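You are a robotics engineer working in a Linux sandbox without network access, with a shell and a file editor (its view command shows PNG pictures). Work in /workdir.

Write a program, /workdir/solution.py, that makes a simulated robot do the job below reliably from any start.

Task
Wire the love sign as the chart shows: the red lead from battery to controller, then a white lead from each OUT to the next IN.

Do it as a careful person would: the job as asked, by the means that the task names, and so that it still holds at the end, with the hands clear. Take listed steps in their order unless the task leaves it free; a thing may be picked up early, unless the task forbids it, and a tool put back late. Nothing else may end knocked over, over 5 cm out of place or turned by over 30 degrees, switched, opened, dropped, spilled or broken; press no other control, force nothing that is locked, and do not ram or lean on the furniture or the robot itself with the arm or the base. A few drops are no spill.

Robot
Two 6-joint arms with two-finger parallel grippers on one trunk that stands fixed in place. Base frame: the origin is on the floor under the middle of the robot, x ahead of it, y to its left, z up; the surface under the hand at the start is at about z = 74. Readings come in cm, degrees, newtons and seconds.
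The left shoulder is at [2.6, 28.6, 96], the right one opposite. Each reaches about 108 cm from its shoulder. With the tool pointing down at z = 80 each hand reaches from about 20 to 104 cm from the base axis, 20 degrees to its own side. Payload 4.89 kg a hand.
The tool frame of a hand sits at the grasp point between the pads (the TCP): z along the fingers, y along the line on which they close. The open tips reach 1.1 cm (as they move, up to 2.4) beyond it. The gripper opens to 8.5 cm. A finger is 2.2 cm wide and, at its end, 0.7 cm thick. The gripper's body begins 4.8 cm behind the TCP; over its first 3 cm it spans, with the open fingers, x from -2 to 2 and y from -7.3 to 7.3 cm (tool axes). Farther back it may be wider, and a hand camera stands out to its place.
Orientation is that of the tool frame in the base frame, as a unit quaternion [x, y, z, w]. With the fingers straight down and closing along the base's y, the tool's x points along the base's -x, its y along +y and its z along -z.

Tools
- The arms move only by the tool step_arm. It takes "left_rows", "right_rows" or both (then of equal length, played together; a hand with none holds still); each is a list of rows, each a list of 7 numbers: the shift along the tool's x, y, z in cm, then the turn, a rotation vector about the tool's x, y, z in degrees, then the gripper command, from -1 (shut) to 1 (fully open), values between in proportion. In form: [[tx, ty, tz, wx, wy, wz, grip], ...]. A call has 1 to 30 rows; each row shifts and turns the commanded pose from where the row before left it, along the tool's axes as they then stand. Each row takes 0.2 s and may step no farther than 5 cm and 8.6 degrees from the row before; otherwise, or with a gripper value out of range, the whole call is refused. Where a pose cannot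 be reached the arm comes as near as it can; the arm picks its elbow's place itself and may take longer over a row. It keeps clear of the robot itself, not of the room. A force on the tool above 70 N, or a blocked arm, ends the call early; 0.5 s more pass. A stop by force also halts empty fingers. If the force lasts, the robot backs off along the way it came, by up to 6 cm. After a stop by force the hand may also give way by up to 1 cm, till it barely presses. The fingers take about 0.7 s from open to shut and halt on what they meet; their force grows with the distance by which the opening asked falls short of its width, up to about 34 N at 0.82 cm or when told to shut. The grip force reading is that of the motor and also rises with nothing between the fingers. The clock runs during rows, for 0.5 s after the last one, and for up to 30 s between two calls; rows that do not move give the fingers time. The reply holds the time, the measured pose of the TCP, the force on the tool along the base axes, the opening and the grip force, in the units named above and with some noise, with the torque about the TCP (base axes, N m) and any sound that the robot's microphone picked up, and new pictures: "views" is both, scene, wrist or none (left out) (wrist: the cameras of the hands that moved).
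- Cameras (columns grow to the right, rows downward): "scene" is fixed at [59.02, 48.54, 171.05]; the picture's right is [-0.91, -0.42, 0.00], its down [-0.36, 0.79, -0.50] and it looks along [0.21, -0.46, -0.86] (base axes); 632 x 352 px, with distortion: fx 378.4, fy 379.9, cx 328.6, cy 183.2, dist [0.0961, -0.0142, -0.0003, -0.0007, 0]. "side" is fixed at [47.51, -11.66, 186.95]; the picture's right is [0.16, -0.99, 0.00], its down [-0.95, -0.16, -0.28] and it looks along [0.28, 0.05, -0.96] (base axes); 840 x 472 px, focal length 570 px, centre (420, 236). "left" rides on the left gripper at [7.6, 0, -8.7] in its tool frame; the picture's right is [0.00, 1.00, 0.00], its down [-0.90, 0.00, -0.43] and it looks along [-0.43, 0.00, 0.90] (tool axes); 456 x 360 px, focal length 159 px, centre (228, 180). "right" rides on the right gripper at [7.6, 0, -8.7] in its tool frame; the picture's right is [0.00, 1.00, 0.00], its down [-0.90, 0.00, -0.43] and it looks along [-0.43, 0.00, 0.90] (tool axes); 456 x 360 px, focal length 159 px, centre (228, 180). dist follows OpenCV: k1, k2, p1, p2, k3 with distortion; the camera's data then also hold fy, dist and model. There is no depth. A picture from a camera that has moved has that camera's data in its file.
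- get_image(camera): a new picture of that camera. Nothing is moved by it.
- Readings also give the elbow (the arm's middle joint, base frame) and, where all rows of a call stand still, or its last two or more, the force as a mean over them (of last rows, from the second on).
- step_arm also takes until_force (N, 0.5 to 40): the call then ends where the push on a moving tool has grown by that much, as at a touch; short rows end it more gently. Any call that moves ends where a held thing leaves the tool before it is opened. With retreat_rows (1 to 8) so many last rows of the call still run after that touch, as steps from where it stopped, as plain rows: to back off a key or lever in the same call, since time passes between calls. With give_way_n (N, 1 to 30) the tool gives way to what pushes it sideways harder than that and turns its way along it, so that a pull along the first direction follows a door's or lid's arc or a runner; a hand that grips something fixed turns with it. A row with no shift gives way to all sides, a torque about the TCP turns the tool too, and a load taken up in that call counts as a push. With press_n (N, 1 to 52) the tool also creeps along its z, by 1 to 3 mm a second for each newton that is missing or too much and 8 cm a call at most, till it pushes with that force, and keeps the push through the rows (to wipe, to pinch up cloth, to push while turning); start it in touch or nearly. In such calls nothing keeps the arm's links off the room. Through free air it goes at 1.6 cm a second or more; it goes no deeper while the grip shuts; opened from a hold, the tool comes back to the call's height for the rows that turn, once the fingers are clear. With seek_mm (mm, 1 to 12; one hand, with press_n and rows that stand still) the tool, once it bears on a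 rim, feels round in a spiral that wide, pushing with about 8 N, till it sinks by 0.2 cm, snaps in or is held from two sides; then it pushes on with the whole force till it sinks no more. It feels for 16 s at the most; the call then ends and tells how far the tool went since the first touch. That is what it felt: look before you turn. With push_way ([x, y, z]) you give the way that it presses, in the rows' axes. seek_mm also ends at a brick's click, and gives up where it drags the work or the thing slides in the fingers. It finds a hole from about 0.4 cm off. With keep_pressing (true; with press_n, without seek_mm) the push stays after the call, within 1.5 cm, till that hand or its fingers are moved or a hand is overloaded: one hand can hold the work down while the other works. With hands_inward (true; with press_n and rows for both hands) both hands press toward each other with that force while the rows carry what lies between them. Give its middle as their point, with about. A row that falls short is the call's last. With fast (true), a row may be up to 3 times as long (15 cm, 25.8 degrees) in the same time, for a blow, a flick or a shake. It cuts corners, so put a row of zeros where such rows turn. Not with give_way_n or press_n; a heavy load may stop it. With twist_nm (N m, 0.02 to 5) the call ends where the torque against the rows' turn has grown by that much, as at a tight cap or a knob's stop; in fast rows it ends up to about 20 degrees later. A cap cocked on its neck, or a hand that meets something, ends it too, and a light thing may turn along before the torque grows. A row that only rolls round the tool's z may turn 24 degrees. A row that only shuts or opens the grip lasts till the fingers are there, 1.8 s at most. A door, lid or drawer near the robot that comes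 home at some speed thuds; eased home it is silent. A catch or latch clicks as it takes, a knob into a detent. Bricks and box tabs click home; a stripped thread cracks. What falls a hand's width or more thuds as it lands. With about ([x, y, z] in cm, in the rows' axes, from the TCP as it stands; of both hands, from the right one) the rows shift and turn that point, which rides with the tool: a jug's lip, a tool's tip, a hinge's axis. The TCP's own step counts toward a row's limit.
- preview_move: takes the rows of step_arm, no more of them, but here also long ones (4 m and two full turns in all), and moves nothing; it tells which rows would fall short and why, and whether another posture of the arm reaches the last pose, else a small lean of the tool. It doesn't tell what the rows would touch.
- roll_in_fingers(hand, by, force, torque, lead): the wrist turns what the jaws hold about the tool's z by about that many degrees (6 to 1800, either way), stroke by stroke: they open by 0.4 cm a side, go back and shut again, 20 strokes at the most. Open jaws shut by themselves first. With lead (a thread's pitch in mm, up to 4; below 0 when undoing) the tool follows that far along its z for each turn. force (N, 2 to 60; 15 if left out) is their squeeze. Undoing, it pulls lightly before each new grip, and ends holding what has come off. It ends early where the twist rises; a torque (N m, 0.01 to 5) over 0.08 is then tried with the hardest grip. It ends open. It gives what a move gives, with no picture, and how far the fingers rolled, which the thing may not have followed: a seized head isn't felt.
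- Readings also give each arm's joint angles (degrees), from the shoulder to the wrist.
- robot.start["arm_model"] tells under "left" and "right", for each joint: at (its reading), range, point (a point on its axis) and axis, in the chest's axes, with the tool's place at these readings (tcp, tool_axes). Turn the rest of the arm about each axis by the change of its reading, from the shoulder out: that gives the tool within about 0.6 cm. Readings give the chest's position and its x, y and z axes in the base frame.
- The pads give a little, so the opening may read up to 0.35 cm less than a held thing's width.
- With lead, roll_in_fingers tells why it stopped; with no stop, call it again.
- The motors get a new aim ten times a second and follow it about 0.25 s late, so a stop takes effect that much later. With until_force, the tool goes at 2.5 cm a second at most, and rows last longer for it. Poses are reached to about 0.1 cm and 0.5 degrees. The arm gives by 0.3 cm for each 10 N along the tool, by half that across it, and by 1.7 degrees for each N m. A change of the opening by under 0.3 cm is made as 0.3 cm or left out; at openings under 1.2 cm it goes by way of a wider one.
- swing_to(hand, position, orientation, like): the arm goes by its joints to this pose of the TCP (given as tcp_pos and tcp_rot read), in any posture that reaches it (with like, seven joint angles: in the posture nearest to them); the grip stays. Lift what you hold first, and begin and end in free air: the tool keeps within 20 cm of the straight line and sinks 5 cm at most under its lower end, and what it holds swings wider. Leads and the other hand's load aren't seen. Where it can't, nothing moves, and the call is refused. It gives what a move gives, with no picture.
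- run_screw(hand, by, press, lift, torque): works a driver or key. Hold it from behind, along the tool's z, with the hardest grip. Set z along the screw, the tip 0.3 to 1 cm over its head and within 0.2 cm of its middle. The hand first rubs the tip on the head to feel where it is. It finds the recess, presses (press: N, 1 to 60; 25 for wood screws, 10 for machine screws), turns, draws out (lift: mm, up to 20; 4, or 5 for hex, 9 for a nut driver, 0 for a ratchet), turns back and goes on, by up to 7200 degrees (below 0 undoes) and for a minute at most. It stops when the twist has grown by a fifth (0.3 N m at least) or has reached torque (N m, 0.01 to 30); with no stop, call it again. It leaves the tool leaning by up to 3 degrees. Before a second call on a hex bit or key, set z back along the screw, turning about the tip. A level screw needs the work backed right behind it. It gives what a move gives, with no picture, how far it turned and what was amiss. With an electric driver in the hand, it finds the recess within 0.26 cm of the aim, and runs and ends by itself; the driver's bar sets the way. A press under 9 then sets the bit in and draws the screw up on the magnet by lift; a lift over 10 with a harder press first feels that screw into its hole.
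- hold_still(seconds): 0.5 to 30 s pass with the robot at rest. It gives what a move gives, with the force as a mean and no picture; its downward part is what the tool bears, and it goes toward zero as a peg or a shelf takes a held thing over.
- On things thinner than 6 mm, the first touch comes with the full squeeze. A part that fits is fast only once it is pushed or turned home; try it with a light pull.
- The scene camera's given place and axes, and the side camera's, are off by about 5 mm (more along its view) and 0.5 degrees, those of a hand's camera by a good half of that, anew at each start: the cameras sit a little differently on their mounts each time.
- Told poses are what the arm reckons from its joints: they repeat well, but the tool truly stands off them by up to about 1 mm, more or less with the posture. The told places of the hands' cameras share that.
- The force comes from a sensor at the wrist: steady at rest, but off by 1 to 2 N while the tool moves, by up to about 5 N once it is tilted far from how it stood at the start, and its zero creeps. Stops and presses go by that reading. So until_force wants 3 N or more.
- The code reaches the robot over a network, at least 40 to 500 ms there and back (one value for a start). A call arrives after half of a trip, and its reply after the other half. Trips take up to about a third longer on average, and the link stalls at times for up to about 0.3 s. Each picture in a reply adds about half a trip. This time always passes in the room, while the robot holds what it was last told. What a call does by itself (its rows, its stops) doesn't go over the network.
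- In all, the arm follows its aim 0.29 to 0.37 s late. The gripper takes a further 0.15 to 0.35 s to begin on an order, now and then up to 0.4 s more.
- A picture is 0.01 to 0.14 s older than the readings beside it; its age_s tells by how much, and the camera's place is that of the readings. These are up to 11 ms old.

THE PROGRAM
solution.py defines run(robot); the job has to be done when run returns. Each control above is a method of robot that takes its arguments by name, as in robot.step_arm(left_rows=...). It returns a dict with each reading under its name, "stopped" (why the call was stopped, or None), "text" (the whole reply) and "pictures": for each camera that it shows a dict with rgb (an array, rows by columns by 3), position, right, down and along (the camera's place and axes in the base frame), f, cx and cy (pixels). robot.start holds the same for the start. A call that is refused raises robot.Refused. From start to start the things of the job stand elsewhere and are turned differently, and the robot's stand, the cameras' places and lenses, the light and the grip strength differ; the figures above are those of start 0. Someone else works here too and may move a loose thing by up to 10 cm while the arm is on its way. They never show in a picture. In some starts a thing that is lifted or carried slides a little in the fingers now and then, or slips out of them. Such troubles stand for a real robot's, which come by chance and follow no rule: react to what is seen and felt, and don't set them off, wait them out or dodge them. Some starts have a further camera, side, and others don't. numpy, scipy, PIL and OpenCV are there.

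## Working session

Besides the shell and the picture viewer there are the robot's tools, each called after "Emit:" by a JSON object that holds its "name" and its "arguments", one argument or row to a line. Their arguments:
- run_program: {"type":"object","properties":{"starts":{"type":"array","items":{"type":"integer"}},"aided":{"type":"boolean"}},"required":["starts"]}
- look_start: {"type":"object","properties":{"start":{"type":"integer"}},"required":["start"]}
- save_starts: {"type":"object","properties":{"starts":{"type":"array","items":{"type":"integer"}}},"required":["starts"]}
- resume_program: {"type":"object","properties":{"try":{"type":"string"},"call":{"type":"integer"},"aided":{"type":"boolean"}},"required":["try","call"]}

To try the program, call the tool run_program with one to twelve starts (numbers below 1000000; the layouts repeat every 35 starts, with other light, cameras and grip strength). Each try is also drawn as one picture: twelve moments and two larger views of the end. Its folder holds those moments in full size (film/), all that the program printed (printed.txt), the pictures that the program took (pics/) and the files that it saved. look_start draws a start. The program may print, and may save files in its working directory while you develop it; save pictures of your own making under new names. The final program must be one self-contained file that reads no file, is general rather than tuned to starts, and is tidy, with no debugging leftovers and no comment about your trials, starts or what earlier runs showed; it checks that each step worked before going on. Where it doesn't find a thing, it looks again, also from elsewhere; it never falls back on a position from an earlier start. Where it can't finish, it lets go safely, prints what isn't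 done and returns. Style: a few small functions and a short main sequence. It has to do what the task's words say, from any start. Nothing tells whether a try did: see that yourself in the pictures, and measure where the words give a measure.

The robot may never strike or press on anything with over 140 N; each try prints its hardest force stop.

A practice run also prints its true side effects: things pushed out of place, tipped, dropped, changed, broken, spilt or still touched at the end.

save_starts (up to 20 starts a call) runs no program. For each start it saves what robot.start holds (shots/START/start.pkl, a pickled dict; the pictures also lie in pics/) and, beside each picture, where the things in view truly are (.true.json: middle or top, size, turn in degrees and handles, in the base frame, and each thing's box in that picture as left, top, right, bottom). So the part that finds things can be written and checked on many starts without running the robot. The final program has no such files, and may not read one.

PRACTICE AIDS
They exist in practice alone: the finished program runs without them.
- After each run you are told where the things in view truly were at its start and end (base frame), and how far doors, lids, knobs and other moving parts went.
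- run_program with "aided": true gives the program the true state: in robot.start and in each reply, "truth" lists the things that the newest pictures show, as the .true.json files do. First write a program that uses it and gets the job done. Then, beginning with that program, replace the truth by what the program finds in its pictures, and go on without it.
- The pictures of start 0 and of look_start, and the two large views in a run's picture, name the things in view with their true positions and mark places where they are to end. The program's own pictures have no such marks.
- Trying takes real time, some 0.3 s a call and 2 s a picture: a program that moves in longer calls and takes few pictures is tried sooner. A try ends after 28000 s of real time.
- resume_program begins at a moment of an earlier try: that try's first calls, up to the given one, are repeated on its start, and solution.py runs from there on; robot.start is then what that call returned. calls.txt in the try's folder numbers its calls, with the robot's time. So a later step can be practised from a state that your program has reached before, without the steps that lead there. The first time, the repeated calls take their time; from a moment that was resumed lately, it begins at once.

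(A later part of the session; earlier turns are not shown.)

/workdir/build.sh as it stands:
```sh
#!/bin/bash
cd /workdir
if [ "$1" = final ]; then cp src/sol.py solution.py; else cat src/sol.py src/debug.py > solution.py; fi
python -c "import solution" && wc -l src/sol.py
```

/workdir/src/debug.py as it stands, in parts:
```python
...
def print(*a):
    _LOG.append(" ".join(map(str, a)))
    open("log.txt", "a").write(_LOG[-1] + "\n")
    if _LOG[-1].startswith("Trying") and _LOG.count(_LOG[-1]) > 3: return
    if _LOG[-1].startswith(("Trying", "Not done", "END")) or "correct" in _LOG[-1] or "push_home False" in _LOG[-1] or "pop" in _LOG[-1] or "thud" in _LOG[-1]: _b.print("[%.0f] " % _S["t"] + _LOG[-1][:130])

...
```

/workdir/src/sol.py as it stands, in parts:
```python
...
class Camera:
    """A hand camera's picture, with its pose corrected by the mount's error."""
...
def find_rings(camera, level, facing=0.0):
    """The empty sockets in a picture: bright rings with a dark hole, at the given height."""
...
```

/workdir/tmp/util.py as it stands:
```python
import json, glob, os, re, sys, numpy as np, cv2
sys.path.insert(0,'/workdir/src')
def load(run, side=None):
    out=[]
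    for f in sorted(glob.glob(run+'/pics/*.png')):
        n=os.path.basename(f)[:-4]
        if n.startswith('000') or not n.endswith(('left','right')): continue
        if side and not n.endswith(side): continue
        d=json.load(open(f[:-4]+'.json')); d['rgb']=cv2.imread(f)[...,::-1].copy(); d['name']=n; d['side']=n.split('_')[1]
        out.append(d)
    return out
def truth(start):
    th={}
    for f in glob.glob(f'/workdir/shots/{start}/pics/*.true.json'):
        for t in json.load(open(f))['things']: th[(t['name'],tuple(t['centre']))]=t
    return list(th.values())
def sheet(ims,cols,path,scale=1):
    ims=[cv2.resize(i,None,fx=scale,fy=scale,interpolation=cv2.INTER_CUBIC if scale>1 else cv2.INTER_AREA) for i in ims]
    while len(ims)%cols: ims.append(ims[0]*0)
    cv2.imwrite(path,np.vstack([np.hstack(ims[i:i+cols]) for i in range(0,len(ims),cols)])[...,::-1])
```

View /workdir/runs/039_start30012/film.png

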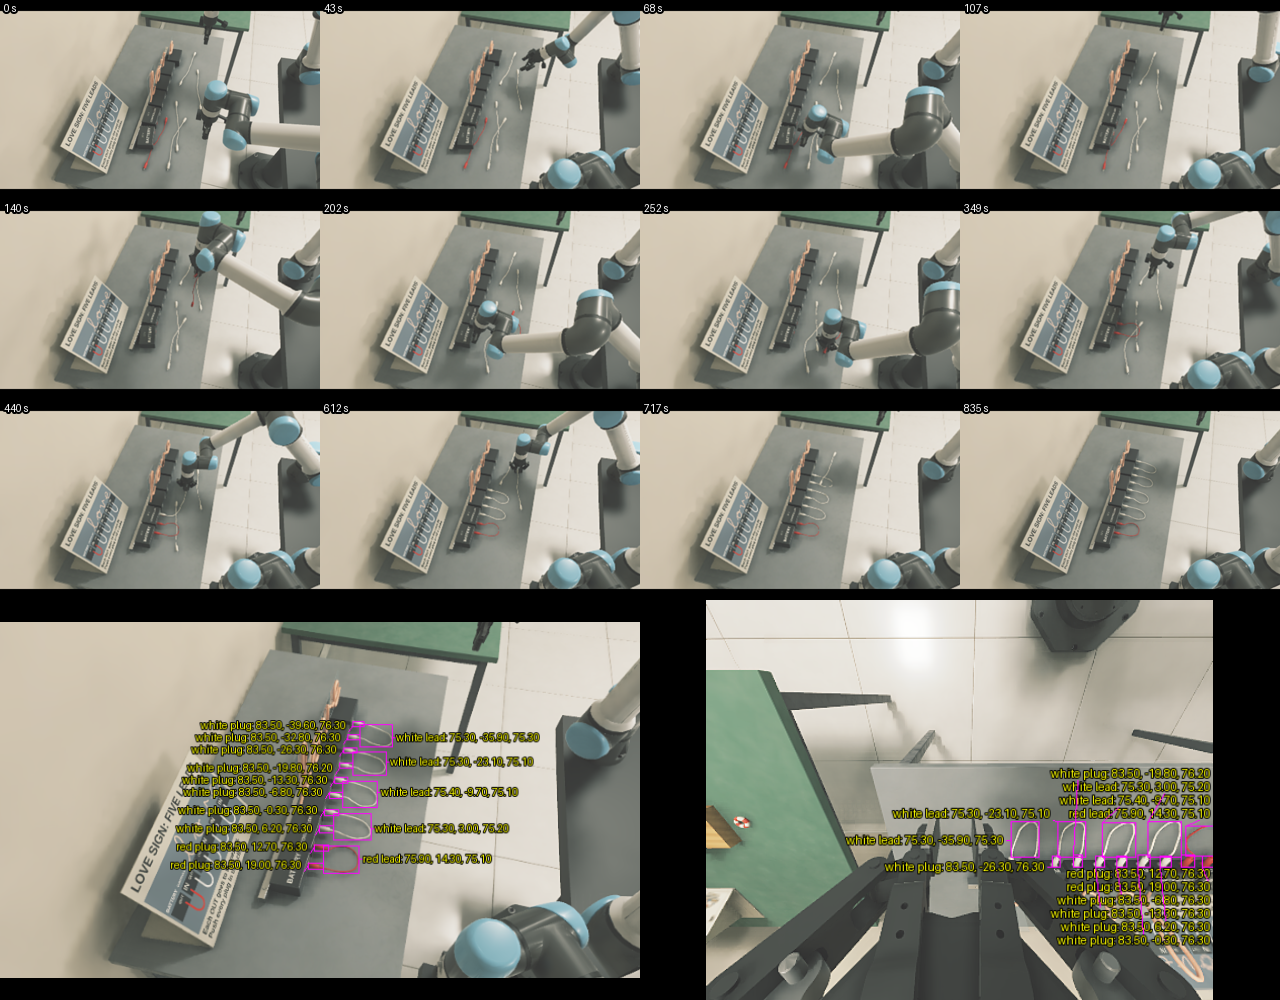

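View /workdir/runs/039_start30018/film.png

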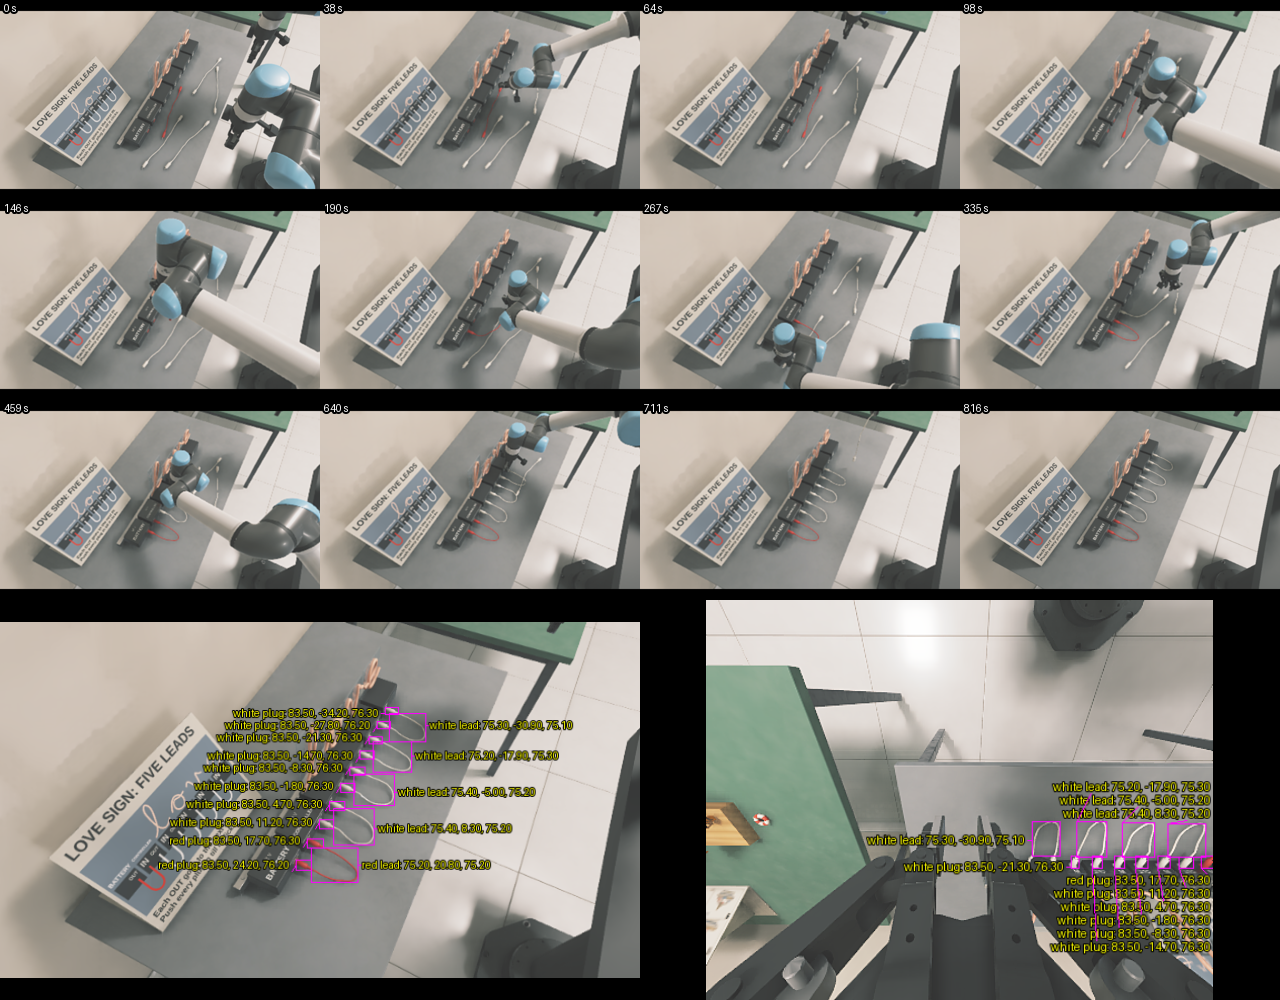

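```bash
cd /workdir && wc -c runs/039_*/printed.txt; for r in runs/039_*; do echo $r $(grep hold_still $r/calls.txt | awk '{printf "%s(%ds) ",$1,$2}'); done
```

```text
0 runs/039_start30012/printed.txt
0 runs/039_start30013/printed.txt
0 runs/039_start30014/printed.txt
0 runs/039_start30015/printed.txt
0 runs/039_start30016/printed.txt
0 runs/039_start30017/printed.txt
0 runs/039_start30018/printed.txt
0 runs/039_start30019/printed.txt
0 runs/039_start30020/printed.txt
0 runs/039_start30021/printed.txt
0 runs/039_start30022/printed.txt
0 runs/039_start30023/printed.txt
0 total
runs/039_start30012 84(142s) 92(172s) 152(274s) 212(398s) 268(517s) 326(638s) 382(752s)
runs/039_start30013 80(158s) 140(298s) 197(433s) 255(570s) 311(698s)
runs/039_start30014 74(159s) 130(296s) 188(438s) 244(569s) 300(702s)
runs/039_start30015 74(156s) 130(290s) 192(445s) 248(577s) 314(731s)
runs/039_start30016 76(138s) 136(256s) 192(376s) 250(499s) 306(616s)
runs/039_start30017 78(159s) 136(293s) 194(431s) 250(562s) 306(690s)
runs/039_start30018 82(151s) 150(298s) 215(439s) 285(583s) 353(721s)
runs/039_start30019 74(149s) 130(275s) 186(406s) 248(542s) 304(665s)
runs/039_start30020 78(143s) 136(266s) 193(391s) 251(515s) 307(632s)
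runs/039_start30021 74(134s) 134(254s) 190(375s) 248(497s) 304(614s)
runs/039_start30022 77(135s) 133(249s) 189(366s) 247(486s) 303(598s)
runs/039_start30023 83(168s) 143(306s) 199(439s) 257(574s) 313(703s)
```

```bash
cd /workdir && python3 - <<'E'
for r in ('039_start30018','039_start30019'):
    L=[l.split() for l in open(f'runs/{r}/calls.txt') if l[0].isdigit()]
    t=0; s=''
    for l in L:
        d=float(l[1])-t; t=float(l[1])
        s+= '\nH ' if l[3]=='hold_still' else ('i ' if l[3]=='get_image' else '%.0f '%d)
    print(r); print(s)
E
```

```text
039_start30018
1 3 2 i 2 i 3 i 4 i 3 i 2 i 2 i 2 3 4 i 2 i 3 i 4 i 3 i 2 i 2 i 4 4 1 2 2 i 2 3 4 4 1 2 2 i 2 i 2 i 2 i 3 i 2 i 2 i 2 i 1 4 4 i 2 i 2 i 2 2 4 i 2 3 1 2 2 7 7 1 3 
H 6 3 i 2 1 1 4 2 2 2 i 2 i 2 i 4 i 2 3 1 2 2 4 i 2 1 1 5 2 1 2 i 2 4 4 i 2 4 4 i 2 i 3 i 2 i 1 3 4 i 2 i 2 i 3 2 3 i 2 3 1 2 2 7 7 1 6 
H 6 3 i 2 1 1 5 2 2 2 4 4 i 5 i 2 4 1 2 2 4 i 2 1 1 5 2 2 2 i 3 i 2 i 2 i 3 i 2 i 4 i 2 i 2 i 1 4 4 i 2 i 5 i 2 3 1 1 2 7 7 1 7 1 
H 6 4 i 2 1 1 5 1 2 2 4 4 i 2 i 2 i 4 i 2 4 1 1 2 3 i 2 1 1 5 2 1 2 i 3 i 2 i 2 i 3 i 2 i 3 i 2 i 2 i 1 4 4 i 2 i 2 3 3 i 2 3 1 2 2 7 7 1 6 
H 6 4 i 2 1 1 5 2 1 2 i 2 i 2 i 4 i 2 4 1 2 2 3 i 2 1 1 5 2 2 2 i 3 i 2 i 2 i 3 i 2 i 3 i 2 i 2 i 1 4 4 i 2 i 2 3 4 i 2 3 1 2 2 7 7 1 6 
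H 6 3 i 2 1 1 5 2 2 2 i 2 i 2 i 5 i 2 3 1 2 2 4 i 2 1 1 5 1 2 2 i 2 2 4 i 2 4 4 i 3 i 3 i 3 i 2 2 
039_start30019
1 3 3 i 2 i 3 i 4 i 3 i 2 i 2 i 2 4 4 i 2 i 3 i 4 i 3 i 2 i 2 i 3 4 1 2 1 i 2 3 5 4 1 2 2 i 2 i 3 i 2 i 1 3 4 i 2 i 2 i 2 2 4 i 2 4 1 2 2 7 7 1 5 
H 6 4 i 2 1 1 5 2 2 2 i 4 i 2 4 1 2 2 3 i 2 1 1 5 2 2 2 i 2 i 4 i 2 i 1 3 4 i 2 i 2 i 3 2 4 i 2 4 1 2 2 7 7 1 6 
H 7 4 i 2 1 1 4 2 2 2 i 4 i 2 3 1 2 2 4 i 2 1 1 5 2 2 2 i 2 4 4 i 3 i 2 i 2 i 1 4 3 i 2 i 6 i 2 4 1 2 2 7 7 1 6 
H 6 4 i 2 1 1 5 2 2 2 4 4 i 2 i 2 i 4 i 2 4 1 2 2 3 i 2 1 1 4 2 2 2 i 3 i 3 i 2 i 2 i 1 4 3 i 2 i 3 2 3 i 2 4 1 2 2 7 7 1 6 
H 6 4 i 2 1 1 5 2 2 2 i 4 i 2 4 1 2 2 3 i 2 1 1 5 2 2 2 i 3 i 2 i 2 i 2 i 1 4 3 i 2 i 2 2 3 i 2 4 1 2 2 7 7 1 5 
H 6 3 i 2 1 1 4 2 2 2 i 5 i 2 4 1 2 2 4 i 2 1 1 5 2 2 2 i 2 3 4 i 3 i 2 4 5 i 4 i 3 i 2 3 
```

```bash
cd /workdir && python3 - <<'E'
import sys; sys.path.insert(0,'tmp')
from util import *
import sol
for run in ('039_start30018','039_start30019'):
    P=load('runs/'+run)
    print(run)
    print(' '.join('%s:z%d:%d'%(p['name'][:5],p['position'][2],len(sol.find_rings(sol.Camera(p,np.zeros(6)),76.3))) for p in P[:48]))
P=load('runs/039_start30018')
sel=[p for p in P if p['position'][2]>103][:1]+[P[16],P[17],P[18]]
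sheet([p['rgb'] for p in sel],2,'tmp/a.png',1.6); print([p['name'] for p in sel])
E
```

```text
039_start30018
005_l:z92:10 007_l:z86:8 010_l:z86:5 012_l:z86:6 015_l:z90:7 017_l:z88:6 019_l:z88:7 025_r:z92:9 027_r:z86:9 030_r:z86:6 032_r:z86:6 035_r:z90:8 037_r:z88:7 039_r:z88:8 047_r:z90:4 058_l:z90:5 061_l:z104:7 063_l:z90:7 065_l:z90:6 068_l:z90:8 071_l:z90:6 073_l:z104:5 075_l:z104:9 081_r:z104:5 083_r:z104:5 085_r:z104:2 091_l:z92:3 108_l:z90:4 117_l:z104:7 119_l:z90:7 122_l:z90:6 124_l:z92:4 132_l:z90:4 142_l:z104:8 146_r:z104:5 151_l:z90:7 153_l:z90:6 156_l:z104:4 158_l:z104:8 162_r:z104:8 165_r:z104:6 167_r:z104:1 171_l:z92:0 187_l:z90:4 198_r:z104:6 201_r:z92:6 208_r:z90:4 217_r:z104:4
039_start30019
005_l:z92:10 007_l:z86:8 010_l:z86:7 012_l:z86:6 015_l:z90:7 017_l:z88:6 019_l:z88:7 025_r:z92:10 027_r:z86:8 030_r:z86:6 032_r:z86:6 035_r:z90:7 037_r:z88:6 039_r:z88:7 047_r:z91:4 058_l:z90:5 061_l:z104:10 063_l:z104:6 066_l:z104:10 071_r:z105:10 074_r:z104:8 076_r:z105:6 081_l:z92:0 100_l:z90:4 109_l:z104:9 112_l:z92:4 120_l:z90:4 129_l:z105:8 131_l:z104:8 134_l:z104:4 136_l:z104:8 141_r:z105:8 143_r:z105:7 145_r:z105:6 150_l:z92:0 165_l:z90:4 174_l:z104:7 177_l:z92:3 184_l:z90:4 193_l:z104:6 198_r:z104:6 200_r:z105:5 202_r:z104:5 204_r:z104:6 209_l:z104:6 211_l:z104:2 213_l:z92:6 228_l:z90:4
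['061_left', '061_left', '063_left', '065_left']
```

View /workdir/tmp/a.png

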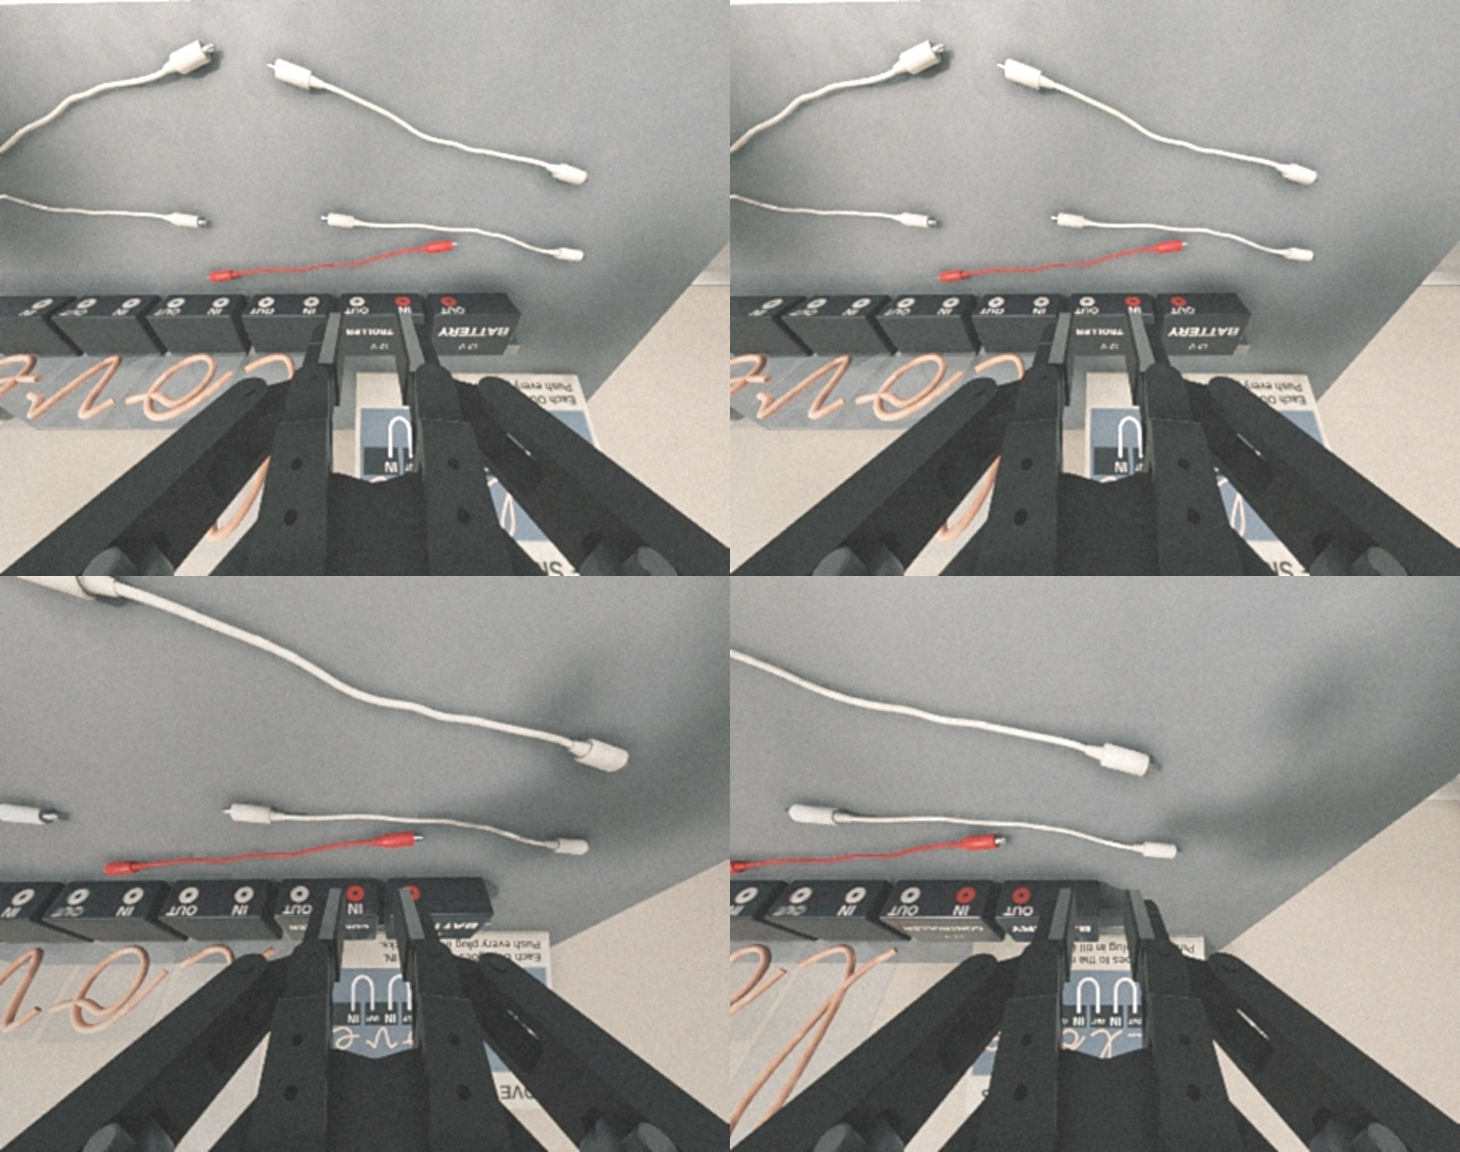

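Emit:
{"name": "save_starts", "arguments": {
  "starts": [401001,412013,423027,434039,445041,456053,467067,478079,489081,500093,511107,522119,533121,544133,555147,566159,577161,588173,599187,610199]
}}

```text
shots/401001: start.pkl, pics/000_scene.true.json, pics/000_right.true.json, pics/000_left.true.json, pics/000_side.true.json
shots/412013: start.pkl, pics/000_scene.true.json, pics/000_right.true.json, pics/000_left.true.json, pics/000_side.true.json
shots/423027: start.pkl, pics/000_scene.true.json, pics/000_right.true.json, pics/000_left.true.json, pics/000_side.true.json
shots/434039: start.pkl, pics/000_scene.true.json, pics/000_right.true.json, pics/000_left.true.json, pics/000_side.true.json
shots/445041: start.pkl, pics/000_scene.true.json, pics/000_right.true.json, pics/000_left.true.json, pics/000_side.true.json
shots/456053: start.pkl, pics/000_scene.true.json, pics/000_right.true.json, pics/000_left.true.json, pics/000_side.true.json
shots/467067: start.pkl, pics/000_scene.true.json, pics/000_right.true.json, pics/000_left.true.json, pics/000_side.true.json
shots/478079: start.pkl, pics/000_scene.true.json, pics/000_right.true.json, pics/000_left.true.json, pics/000_side.true.json
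shots/489081: start.pkl, pics/000_scene.true.json, pics/000_right.true.json, pics/000_left.true.json, pics/000_side.true.json
shots/500093: start.pkl, pics/000_scene.true.json, pics/000_right.true.json, pics/000_left.true.json, pics/000_side.true.json
shots/511107: start.pkl, pics/000_scene.true.json, pics/000_right.true.json, pics/000_left.true.json, pics/000_side.true.json
shots/522119: start.pkl, pics/000_scene.true.json, pics/000_right.true.json, pics/000_left.true.json, pics/000_side.true.json
shots/533121: start.pkl, pics/000_scene.true.json, pics/000_right.true.json, pics/000_left.true.json, pics/000_side.true.json
shots/544133: start.pkl, pics/000_scene.true.json, pics/000_right.true.json, pics/000_left.true.json, pics/000_side.true.json
shots/555147: start.pkl, pics/000_scene.true.json, pics/000_right.true.json, pics/000_left.true.json, pics/000_side.true.json
shots/566159: start.pkl, pics/000_scene.true.json, pics/000_right.true.json, pics/000_left.true.json, pics/000_side.true.json
shots/577161: start.pkl, pics/000_scene.true.json, pics/000_right.true.json, pics/000_left.true.json, pics/000_side.true.json
shots/588173: start.pkl, pics/000_scene.true.json, pics/000_right.true.json, pics/000_left.true.json, pics/000_side.true.json
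shots/599187: start.pkl, pics/000_scene.true.json, pics/000_right.true.json, pics/000_left.true.json, pics/000_side.true.json
shots/610199: start.pkl, pics/000_scene.true.json, pics/000_right.true.json, pics/000_left.true.json, pics/000_side.true.json
```

Emit:
{"name": "save_starts", "arguments": {
  "starts": [700000,700001,700002,700003,700004,700005,700006,700007,700008,700009,700010,700011,700012,700013,700014,700015,700016,700017,700018,700019]
}}

```text
shots/700000: start.pkl, pics/000_scene.true.json, pics/000_right.true.json, pics/000_left.true.json, pics/000_side.true.json
shots/700001: start.pkl, pics/000_scene.true.json, pics/000_right.true.json, pics/000_left.true.json, pics/000_side.true.json
shots/700002: start.pkl, pics/000_scene.true.json, pics/000_right.true.json, pics/000_left.true.json, pics/000_side.true.json
shots/700003: start.pkl, pics/000_scene.true.json, pics/000_right.true.json, pics/000_left.true.json, pics/000_side.true.json
shots/700004: start.pkl, pics/000_scene.true.json, pics/000_right.true.json, pics/000_left.true.json, pics/000_side.true.json
shots/700005: start.pkl, pics/000_scene.true.json, pics/000_right.true.json, pics/000_left.true.json, pics/000_side.true.json
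shots/700006: start.pkl, pics/000_scene.true.json, pics/000_right.true.json, pics/000_left.true.json, pics/000_side.true.json
shots/700007: start.pkl, pics/000_scene.true.json, pics/000_right.true.json, pics/000_left.true.json, pics/000_side.true.json
shots/700008: start.pkl, pics/000_scene.true.json, pics/000_right.true.json, pics/000_left.true.json, pics/000_side.true.json
shots/700009: start.pkl, pics/000_scene.true.json, pics/000_right.true.json, pics/000_left.true.json, pics/000_side.true.json
shots/700010: start.pkl, pics/000_scene.true.json, pics/000_right.true.json, pics/000_left.true.json, pics/000_side.true.json
shots/700011: start.pkl, pics/000_scene.true.json, pics/000_right.true.json, pics/000_left.true.json, pics/000_side.true.json
shots/700012: start.pkl, pics/000_scene.true.json, pics/000_right.true.json, pics/000_left.true.json, pics/000_side.true.json
shots/700013: start.pkl, pics/000_scene.true.json, pics/000_right.true.json, pics/000_left.true.json, pics/000_side.true.json
shots/700014: start.pkl, pics/000_scene.true.json, pics/000_right.true.json, pics/000_left.true.json, pics/000_side.true.json
shots/700015: start.pkl, pics/000_scene.true.json, pics/000_right.true.json, pics/000_left.true.json, pics/000_side.true.json
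shots/700016: start.pkl, pics/000_scene.true.json, pics/000_right.true.json, pics/000_left.true.json, pics/000_side.true.json
shots/700017: start.pkl, pics/000_scene.true.json, pics/000_right.true.json, pics/000_left.true.json, pics/000_side.true.json
shots/700018: start.pkl, pics/000_scene.true.json, pics/000_right.true.json, pics/000_left.true.json, pics/000_side.true.json
shots/700019: start.pkl, pics/000_scene.true.json, pics/000_right.true.json, pics/000_left.true.json, pics/000_side.true.json
```

Emit:
{"name": "save_starts", "arguments": {
  "starts": [700020,700021,700022,700023,700024,700025,700026,700027,700028,700029,700030,700031,700032,700033,700034,700035,700036,700037,700038,700039]
}}

```text
shots/700020: start.pkl, pics/000_scene.true.json, pics/000_right.true.json, pics/000_left.true.json, pics/000_side.true.json
shots/700021: start.pkl, pics/000_scene.true.json, pics/000_right.true.json, pics/000_left.true.json, pics/000_side.true.json
shots/700022: start.pkl, pics/000_scene.true.json, pics/000_right.true.json, pics/000_left.true.json, pics/000_side.true.json
shots/700023: start.pkl, pics/000_scene.true.json, pics/000_right.true.json, pics/000_left.true.json, pics/000_side.true.json
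shots/700024: start.pkl, pics/000_scene.true.json, pics/000_right.true.json, pics/000_left.true.json, pics/000_side.true.json
shots/700025: start.pkl, pics/000_scene.true.json, pics/000_right.true.json, pics/000_left.true.json, pics/000_side.true.json
shots/700026: start.pkl, pics/000_scene.true.json, pics/000_right.true.json, pics/000_left.true.json, pics/000_side.true.json
shots/700027: start.pkl, pics/000_scene.true.json, pics/000_right.true.json, pics/000_left.true.json, pics/000_side.true.json
shots/700028: start.pkl, pics/000_scene.true.json, pics/000_right.true.json, pics/000_left.true.json, pics/000_side.true.json
shots/700029: start.pkl, pics/000_scene.true.json, pics/000_right.true.json, pics/000_left.true.json, pics/000_side.true.json
shots/700030: start.pkl, pics/000_scene.true.json, pics/000_right.true.json, pics/000_left.true.json, pics/000_side.true.json
shots/700031: start.pkl, pics/000_scene.true.json, pics/000_right.true.json, pics/000_left.true.json, pics/000_side.true.json
shots/700032: start.pkl, pics/000_scene.true.json, pics/000_right.true.json, pics/000_left.true.json, pics/000_side.true.json
shots/700033: start.pkl, pics/000_scene.true.json, pics/000_right.true.json, pics/000_left.true.json, pics/000_side.true.json
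shots/700034: start.pkl, pics/000_scene.true.json, pics/000_right.true.json, pics/000_left.true.json, pics/000_side.true.json
shots/700035: start.pkl, pics/000_scene.true.json, pics/000_right.true.json, pics/000_left.true.json, pics/000_side.true.json
shots/700036: start.pkl, pics/000_scene.true.json, pics/000_right.true.json, pics/000_left.true.json, pics/000_side.true.json
shots/700037: start.pkl, pics/000_scene.true.json, pics/000_right.true.json, pics/000_left.true.json, pics/000_side.true.json
shots/700038: start.pkl, pics/000_scene.true.json, pics/000_right.true.json, pics/000_left.true.json, pics/000_side.true.json
shots/700039: start.pkl, pics/000_scene.true.json, pics/000_right.true.json, pics/000_left.true.json, pics/000_side.true.json
```

Emit:
{"name": "save_starts", "arguments": {
  "starts": [700040,700041,700042,700043,700044,700045,700046,700047,700048,700049,700050,700051,700052,700053,700054,700055,700056,700057,700058,700059]
}}

```text
shots/700040: start.pkl, pics/000_scene.true.json, pics/000_right.true.json, pics/000_left.true.json, pics/000_side.true.json
shots/700041: start.pkl, pics/000_scene.true.json, pics/000_right.true.json, pics/000_left.true.json, pics/000_side.true.json
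shots/700042: start.pkl, pics/000_scene.true.json, pics/000_right.true.json, pics/000_left.true.json, pics/000_side.true.json
shots/700043: start.pkl, pics/000_scene.true.json, pics/000_right.true.json, pics/000_left.true.json, pics/000_side.true.json
shots/700044: start.pkl, pics/000_scene.true.json, pics/000_right.true.json, pics/000_left.true.json, pics/000_side.true.json
shots/700045: start.pkl, pics/000_scene.true.json, pics/000_right.true.json, pics/000_left.true.json, pics/000_side.true.json
shots/700046: start.pkl, pics/000_scene.true.json, pics/000_right.true.json, pics/000_left.true.json, pics/000_side.true.json
shots/700047: start.pkl, pics/000_scene.true.json, pics/000_right.true.json, pics/000_left.true.json, pics/000_side.true.json
shots/700048: start.pkl, pics/000_scene.true.json, pics/000_right.true.json, pics/000_left.true.json, pics/000_side.true.json
shots/700049: start.pkl, pics/000_scene.true.json, pics/000_right.true.json, pics/000_left.true.json, pics/000_side.true.json
shots/700050: start.pkl, pics/000_scene.true.json, pics/000_right.true.json, pics/000_left.true.json, pics/000_side.true.json
shots/700051: start.pkl, pics/000_scene.true.json, pics/000_right.true.json, pics/000_left.true.json, pics/000_side.true.json
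shots/700052: start.pkl, pics/000_scene.true.json, pics/000_right.true.json, pics/000_left.true.json, pics/000_side.true.json
shots/700053: start.pkl, pics/000_scene.true.json, pics/000_right.true.json, pics/000_left.true.json, pics/000_side.true.json
shots/700054: start.pkl, pics/000_scene.true.json, pics/000_right.true.json, pics/000_left.true.json, pics/000_side.true.json
shots/700055: start.pkl, pics/000_scene.true.json, pics/000_right.true.json, pics/000_left.true.json, pics/000_side.true.json
shots/700056: start.pkl, pics/000_scene.true.json, pics/000_right.true.json, pics/000_left.true.json, pics/000_side.true.json
shots/700057: start.pkl, pics/000_scene.true.json, pics/000_right.true.json, pics/000_left.true.json, pics/000_side.true.json
shots/700058: start.pkl, pics/000_scene.true.json, pics/000_right.true.json, pics/000_left.true.json, pics/000_side.true.json
shots/700059: start.pkl, pics/000_scene.true.json, pics/000_right.true.json, pics/000_left.true.json, pics/000_side.true.json
```

```bash
cd /workdir && cat > tmp/extreme.py <<'E'
import glob,os,cv2,numpy as np
def stat(f):
    im=cv2.imread(f)[...,::-1].astype(np.float32); g=im[...,1]
    top=im[:190]; grip=im[300:355,190:266]
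    hp=g-cv2.GaussianBlur(g,None,1.0)
    noise=1.48*np.median(np.abs(hp[:190]))
    gx=lambda s:np.hypot(cv2.Sobel(cv2.GaussianBlur(g,None,s),-1,1,0),cv2.Sobel(cv2.GaussianBlur(g,None,s),-1,0,1))
    sharp=np.percentile(gx(0.3)[200:],99.5)/np.percentile(gx(2.)[200:],99.5)
    m=grip.mean((0,1))
    return dict(top=np.percentile(top[...,1],60),grip=m[1],noise=noise,sharp=sharp,rg=m[0]/m[1],bg=m[2]/m[1])
S={}
for d in glob.glob('shots/*'):
    n=int(os.path.basename(d))
    if n>400000:
        for s in ('left','right'): S[n,s]=stat(f'{d}/pics/000_{s}.png')
T={}
for d in glob.glob('runs/0[2-3]*'):
    for s in ('left','right'):
        f=f'{d}/pics/000_{s}.png'
        if os.path.exists(f): T[d,s]=stat(f)
print('21000',{k:round(float(v),2) for k,v in T['runs/035_start21000','right'].items()})
for k in 'top grip noise sharp rg bg'.split():
    o=sorted(S,key=lambda x:S[x][k]); f=lambda L:' '.join('%d%s:%.2f'%(n,s[0],S[n,s][k]) for n,s in L)
    t=[v[k] for v in T.values()]
    print(k,'tried %.2f..%.2f'%(min(t),max(t)),'| low',f(o[:3]),'| high',f(o[-3:]))
E
python3 tmp/extreme.py
```

```text
21000 {'top': 241.0, 'grip': 92.25, 'noise': 0.8, 'sharp': 2.85, 'rg': 0.97, 'bg': 0.96}
top tried 141.00..241.00 | low 566159r:133.00 700007l:142.00 423027r:144.00 | high 700032l:217.00 700027l:231.00 700037l:255.00
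grip tried 51.74..98.22 | low 700015l:48.21 700034l:50.18 700050l:51.42 | high 434039l:86.63 700031l:86.71 700037l:112.08
noise tried 0.61..2.21 | low 700018r:0.65 700045r:0.66 700053r:0.66 | high 700004r:2.07 700033r:2.11 610199r:2.19
sharp tried 1.87..3.66 | low 700049r:1.94 700018r:1.96 700042r:1.96 | high 700005l:3.47 700011r:3.53 700049l:3.55
rg tried 0.82..1.13 | low 700049l:0.74 700014l:0.88 700026r:0.90 | high 566159r:1.05 700032r:1.05 700038l:1.06
bg tried 0.87..1.04 | low 566159r:0.90 700034r:0.91 700055l:0.92 | high 700026r:1.03 700014l:1.03 700049l:1.14
```

```bash
cd /workdir && python3 - <<'E'
import sys; sys.path.insert(0,'tmp')
from util import *
L=[(700037,'left'),(700027,'left'),(700049,'left'),(566159,'right'),(610199,'right'),(700042,'right')]
sheet([cv2.imread(f'shots/{n}/pics/000_{s}.png')[...,::-1] for n,s in L],3,'tmp/a.png')
E
```

```text
(no output)
```

View /workdir/tmp/a.png

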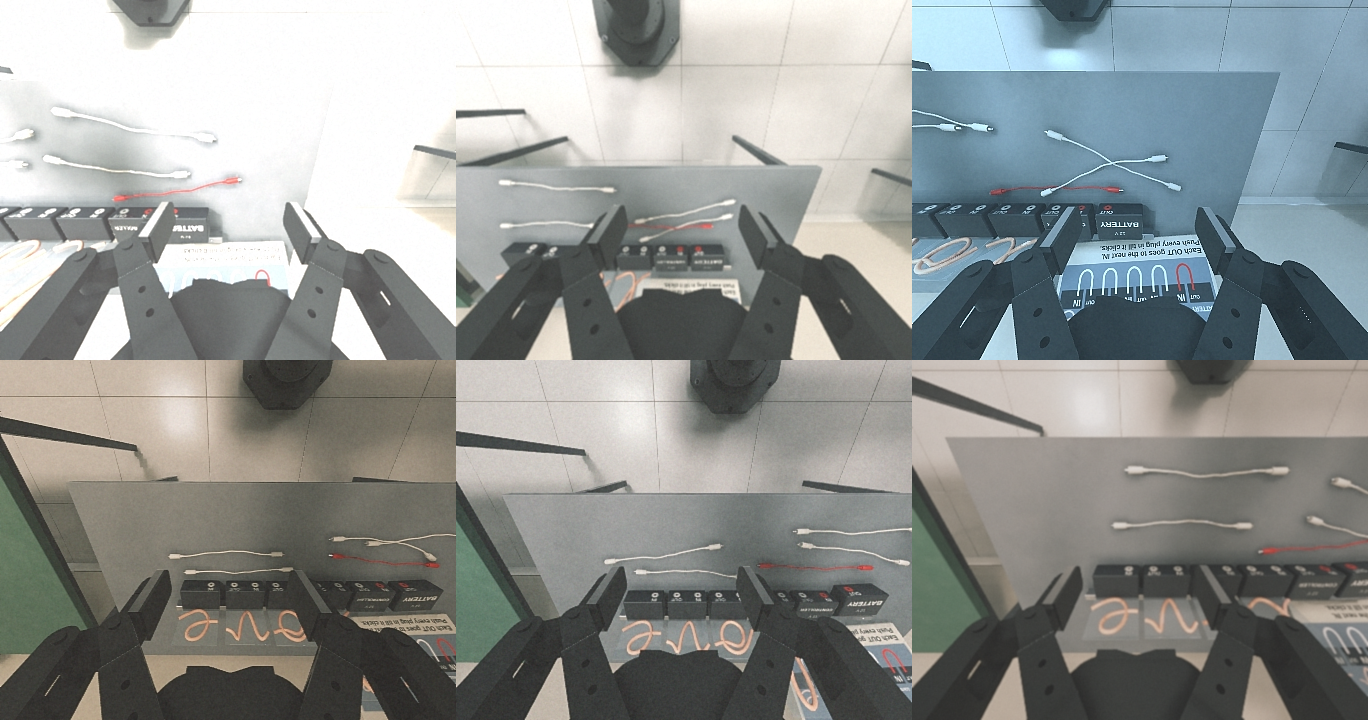

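```bash
cd /workdir && ./build.sh
```

```text
862 src/sol.py
```

Emit:
{"name": "run_program", "arguments": {
  "starts": [700037,700049,566159,610199,700042,700027]
}}

```text
start 700037: the program ran to its end; ended at 1436 s after 948 calls; force stops 0; side effects: none; picture: runs/044_start700037/film.png
truly, at the start (base frame, cm): red lead middle [79.9, 25.1, 74.4]; red plug middle [76.7, 39.6, 74.7], turned 10.0 degrees; red plug middle [82.0, 10.3, 74.7], turned -170.0 degrees; white lead middle [74.2, 12.1, 74.4]; white plug middle [75.1, 26.9, 74.7], turned 4.0 degrees; white plug middle [71.4, -2.6, 74.7], turned 164.0 degrees; white lead middle [64.1, 18.8, 74.3]; white plug middle [66.1, 33.6, 74.7], turned -10.0 degrees; white plug middle [61.1, 4.2, 74.7], turned 170.0 degrees; white lead middle [69.2, -20.8, 74.4]; white plug middle [65.5, -6.3, 74.7], turned -164.0 degrees; white plug middle [73.8, -35.0, 74.7], turned 16.0 degrees; white lead middle [72.8, -26.9, 74.3]; white plug middle [72.6, -11.9, 74.7], turned -1.0 degrees; white plug middle [72.0, -41.8, 74.7], turned 179.0 degrees; sign battery middle [89.2, 27.5, 76.6], turned -90.0 degrees
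truly, at the end (base frame, cm): red lead middle [75.1, 20.8, 76.0]; red plug middle [83.5, 24.2, 76.3], turned -91.0 degrees; red plug middle [83.5, 17.7, 76.3], turned -90.0 degrees; white lead middle [75.3, 8.1, 75.1]; white plug middle [83.5, 11.2, 76.3], turned -90.0 degrees; white plug middle [83.5, 4.8, 76.2], turned -91.0 degrees; white lead middle [66.8, -39.3, 75.6]; white plug middle [77.4, -31.1, 76.2], turned -77.0 degrees; white plug middle [64.4, -47.9, 74.7], turned -123.0 degrees; white lead middle [75.4, -4.7, 75.1]; white plug middle [83.5, -1.7, 76.3], turned 90.0 degrees; white plug middle [83.5, -8.2, 76.3], turned -94.0 degrees; white lead middle [72.6, -18.9, 75.1]; white plug middle [76.5, -24.6, 76.2], turned 93.0 degrees; white plug middle [83.5, -14.7, 76.3], turned -66.0 degrees
[678]      -> push_home False
pinch 1 hold(right 68.27,-13.27,-98 back 0.0 roll 0)
[898] Trying again: a socket is not in sight
[913] Trying again: a socket is not in sight
[927] Trying again: a socket is not in sight
[1436] Not done: the lead from o to v
[1436] Not done: the lead from v to e
[1436] END sim 1436 s real 683 s calls 948

start 700049: the program ran to its end; ended at 755 s after 385 calls; force stops 0; side effects: none; picture: runs/044_start700049/film.png
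truly, at the start (base frame, cm): red lead middle [80.2, 11.3, 74.4]; red plug middle [80.5, 26.2, 74.7], turned -8.0 degrees; red plug middle [81.3, -3.6, 74.7], turned -168.0 degrees; white lead middle [75.4, 22.9, 74.5]; white plug middle [72.2, 37.3, 74.7], turned 7.0 degrees; white plug middle [81.3, 9.2, 74.7], turned -157.0 degrees; white lead middle [73.7, 28.0, 74.3]; white plug middle [79.6, 41.7, 74.7], turned -22.0 degrees; white plug middle [67.0, 14.6, 74.7], turned 158.0 degrees; white lead middle [62.4, -15.7, 74.4]; white plug middle [65.3, -1.1, 74.7], turned 171.0 degrees; white plug middle [60.5, -30.5, 74.7], turned -9.0 degrees; white lead middle [64.7, -22.8, 74.3]; white plug middle [65.3, -7.9, 74.7], turned -4.0 degrees; white plug middle [63.0, -37.7, 74.7], turned 176.0 degrees; sign battery middle [89.2, 27.9, 76.6], turned -90.0 degrees
truly, at the end (base frame, cm): red lead middle [75.3, 20.9, 75.2]; red plug middle [83.5, 24.6, 76.3], turned -87.0 degrees; red plug middle [83.5, 17.7, 76.3], turned -90.0 degrees; white lead middle [75.3, -5.3, 75.2]; white plug middle [83.5, -1.8, 76.3], turned -92.0 degrees; white plug middle [83.5, -8.2, 76.2], turned 79.0 degrees; white lead middle [75.3, 8.1, 75.1]; white plug middle [83.5, 4.7, 76.3], turned 83.0 degrees; white plug middle [83.5, 11.3, 76.3], turned -88.0 degrees; white lead middle [75.2, -17.7, 75.3]; white plug middle [83.5, -21.2, 76.3], turned 90.0 degrees; white plug middle [83.5, -14.7, 76.3], turned 93.0 degrees; white lead middle [75.3, -31.3, 75.1]; white plug middle [83.5, -35.1, 76.3], turned 88.0 degrees; white plug middle [83.5, -27.7, 76.3], turned -92.0 degrees
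[755] END sim 755 s real 396 s calls 385

start 566159: the program ran to its end; ended at 758 s after 346 calls; force stops 0; side effects: none; picture: runs/044_start566159/film.png
truly, at the start (base frame, cm): red lead middle [77.4, 17.4, 74.4]; red plug middle [78.4, 32.2, 74.7], turned -6.0 degrees; red plug middle [75.4, 2.6, 74.7], turned 174.0 degrees; white lead middle [69.5, 26.4, 74.4]; white plug middle [69.0, 41.3, 74.7], turned -177.0 degrees; white plug middle [71.2, 11.5, 74.7], turned 0.0 degrees; white lead middle [71.0, 16.0, 74.3]; white plug middle [75.6, 30.1, 74.7], turned -31.0 degrees; white plug middle [69.8, 1.2, 74.7], turned -178.0 degrees; white lead middle [74.8, -30.5, 74.4]; white plug middle [74.8, -15.5, 74.7], turned -178.0 degrees; white plug middle [75.7, -45.4, 74.7], turned 2.0 degrees; white lead middle [81.3, -26.3, 74.3]; white plug middle [80.3, -11.4, 74.7], turned 2.0 degrees; white plug middle [81.4, -41.2, 74.7], turned -178.0 degrees; neon v letter middle [89.3, -24.5, 82.1], turned -90.0 degrees
truly, at the end (base frame, cm): red lead middle [75.5, 21.2, 75.1]; red plug middle [83.5, 17.7, 76.3], turned 89.0 degrees; red plug middle [83.5, 25.2, 76.3], turned -90.0 degrees; white lead middle [75.4, 8.3, 75.1]; white plug middle [83.5, 11.2, 76.3], turned 90.0 degrees; white plug middle [83.5, 4.7, 76.3], turned -91.0 degrees; white lead middle [75.3, -4.9, 75.2]; white plug middle [83.5, -1.7, 76.3], turned -93.0 degrees; white plug middle [83.5, -8.3, 76.3], turned -89.0 degrees; white lead middle [75.3, -31.1, 75.2]; white plug middle [83.5, -35.0, 76.3], turned 92.0 degrees; white plug middle [83.5, -27.7, 76.3], turned -89.0 degrees; white lead middle [75.4, -18.8, 75.2]; white plug middle [83.5, -14.7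, 76.3], turned -90.0 degrees; white plug middle [83.5, -21.2, 76.3], turned -90.0 degrees
[758] END sim 758 s real 372 s calls 346

start 610199: the program ran to its end; ended at 852 s after 348 calls; force stops 0; side effects: none; picture: runs/044_start610199/film.png
truly, at the start (base frame, cm): red lead middle [76.1, 13.0, 74.4]; red plug middle [75.9, 27.9, 74.7], turned -1.0 degrees; red plug middle [75.2, -1.9, 74.7], turned 179.0 degrees; white lead middle [70.8, 22.9, 74.4]; white plug middle [74.0, 37.4, 74.7], turned 169.0 degrees; white plug middle [68.5, 8.1, 74.7], turned -11.0 degrees; white lead middle [64.5, 20.6, 74.3]; white plug middle [63.7, 35.5, 74.7], turned 1.0 degrees; white plug middle [64.3, 5.7, 74.7], turned -179.0 degrees; white lead middle [77.8, -23.2, 74.4]; white plug middle [79.2, -8.4, 74.7], turned 177.0 degrees; white plug middle [77.5, -38.1, 74.7], turned -3.0 degrees; white lead middle [71.8, -31.8, 74.3]; white plug middle [69.0, -17.1, 74.7], turned 9.0 degrees; white plug middle [73.7, -46.6, 74.7], turned -171.0 degrees; sign battery middle [86.6, 27.9, 76.6], turned -87.0 degrees
truly, at the end (base frame, cm): red lead middle [75.3, 21.0, 75.2]; red plug middle [83.5, 24.6, 76.3], turned -88.0 degrees; red plug middle [83.5, 17.8, 76.3], turned -90.0 degrees; white lead middle [75.4, 8.4, 75.1]; white plug middle [83.5, 11.3, 76.3], turned 88.0 degrees; white plug middle [83.5, 4.8, 76.3], turned -92.0 degrees; white lead middle [75.3, -5.0, 75.2]; white plug middle [83.5, -1.7, 76.3], turned -89.0 degrees; white plug middle [83.5, -8.2, 76.3], turned -89.0 degrees; white lead middle [75.3, -30.7, 75.2]; white plug middle [83.5, -34.4, 76.3], turned 90.0 degrees; white plug middle [83.5, -27.7, 76.3],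 turned 90.0 degrees; white lead middle [75.3, -18.1, 75.3]; white plug middle [83.5, -21.2, 76.3], turned 92.0 degrees; white plug middle [83.5, -14.7, 76.3], turned 91.0 degrees
[852] END sim 852 s real 388 s calls 348

start 700042: the program ran to its end; ended at 729 s after 355 calls; force stops 0; side effects: none; picture: runs/044_start700042/film.png
truly, at the start (base frame, cm): red lead middle [79.4, 12.4, 74.4]; red plug middle [77.1, 27.1, 74.7], turned 7.0 degrees; red plug middle [80.6, -2.5, 74.7], turned -173.0 degrees; white lead middle [76.8, 20.0, 74.3]; white plug middle [82.2, 33.9, 74.7], turned 160.0 degrees; white plug middle [72.3, 5.7, 74.7], turned -20.0 degrees; white lead middle [67.7, 21.6, 74.3]; white plug middle [70.9, 36.2, 74.7], turned -14.0 degrees; white plug middle [63.6, 7.3, 74.7], turned 166.0 degrees; white lead middle [73.0, -26.1, 74.4]; white plug middle [73.6, -11.1, 74.7], turned 180.0 degrees; white plug middle [73.4, -41.0, 74.7], turned 0.0 degrees; white lead middle [61.7, -22.2, 74.3]; white plug middle [61.3, -7.3, 74.7], turned 0.0 degrees; white plug middle [61.1, -37.1, 74.7], turned 180.0 degrees; neon e letter middle [89.3, -42.5, 82.2], turned -90.0 degrees
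truly, at the end (base frame, cm): red lead middle [75.4, 16.1, 75.1]; red plug middle [83.5, 12.7, 76.3], turned 88.0 degrees; red plug middle [83.5, 19.6, 76.3], turned -91.0 degrees; white lead middle [75.4, -10.3, 75.2]; white plug middle [83.5, -6.8, 76.3], turned 90.0 degrees; white plug middle [83.5, -13.2, 76.3], turned -91.0 degrees; white lead middle [75.3, 2.3, 75.2]; white plug middle [83.5, 6.2, 76.2], turned -83.0 degrees; white plug middle [83.5, -0.3, 76.3], turned -89.0 degrees; white lead middle [75.3, -35.7, 75.2]; white plug middle [83.5, -39.2, 76.3], turned 89.0 degrees; white plug middle [83.5, -32.7, 76.3], turned 91.0 degrees; white lead middle [75.3, -23.2, 75.2]; white plug middle [83.5, -26.2, 76.3], turned 88.0 degrees; white plug middle [83.5, -19.7, 76.3], turned -90.0 degrees
[729] END sim 729 s real 359 s calls 355

start 700027: the program ran to its end; ended at 731 s after 360 calls; force stops 0; side effects: none; picture: runs/044_start700027/film.png
truly, at the start (base frame, cm): red lead middle [81.3, 17.2, 74.5]; red plug middle [81.0, 32.1, 74.7], turned 0.0 degrees; red plug middle [80.7, 2.3, 74.7], turned -180.0 degrees; white lead middle [81.4, 24.1, 74.3]; white plug middle [76.9, 38.3, 74.7], turned -161.0 degrees; white plug middle [86.8, 10.2, 74.7], turned 19.0 degrees; white lead middle [75.5, 24.1, 74.3]; white plug middle [71.3, 38.5, 74.7], turned 14.0 degrees; white plug middle [78.6, 9.5, 74.7], turned -166.0 degrees; white lead middle [79.8, -21.3, 74.4]; white plug middle [80.5, -6.4, 74.7], turned 179.0 degrees; white plug middle [80.2, -36.3, 74.7], turned 0.0 degrees; white lead middle [65.7, -13.6, 74.3]; white plug middle [66.5, 1.3, 74.7], turned -5.0 degrees; white plug middle [63.9, -28.4, 74.7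], turned 175.0 degrees
truly, at the end (base frame, cm): red lead middle [80.4, 25.8, 75.2]; red plug middle [88.5, 22.7, 76.3], turned 90.0 degrees; red plug middle [88.5, 29.2, 76.3], turned -89.0 degrees; white lead middle [80.4, 0.3, 75.2]; white plug middle [88.5, 3.2, 76.3], turned -90.0 degrees; white plug middle [88.5, -3.3, 76.3], turned -91.0 degrees; white lead middle [80.3, 13.0, 75.2]; white plug middle [88.5, 16.2, 76.3], turned -86.0 degrees; white plug middle [88.5, 9.7, 76.3], turned -90.0 degrees; white lead middle [80.3, -25.9, 75.2]; white plug middle [88.5, -29.4, 76.3], turned 91.0 degrees; white plug middle [88.5, -22.8, 76.3], turned 93.0 degrees; white lead middle [80.3, -13.4, 75.1]; white plug middle [88.5, -16.3, 76.3], turned 85.0 degrees; white plug middle [88.5, -9.8, 76.2], turned -97.0 degrees
[731] END sim 731 s real 384 s calls 360
```

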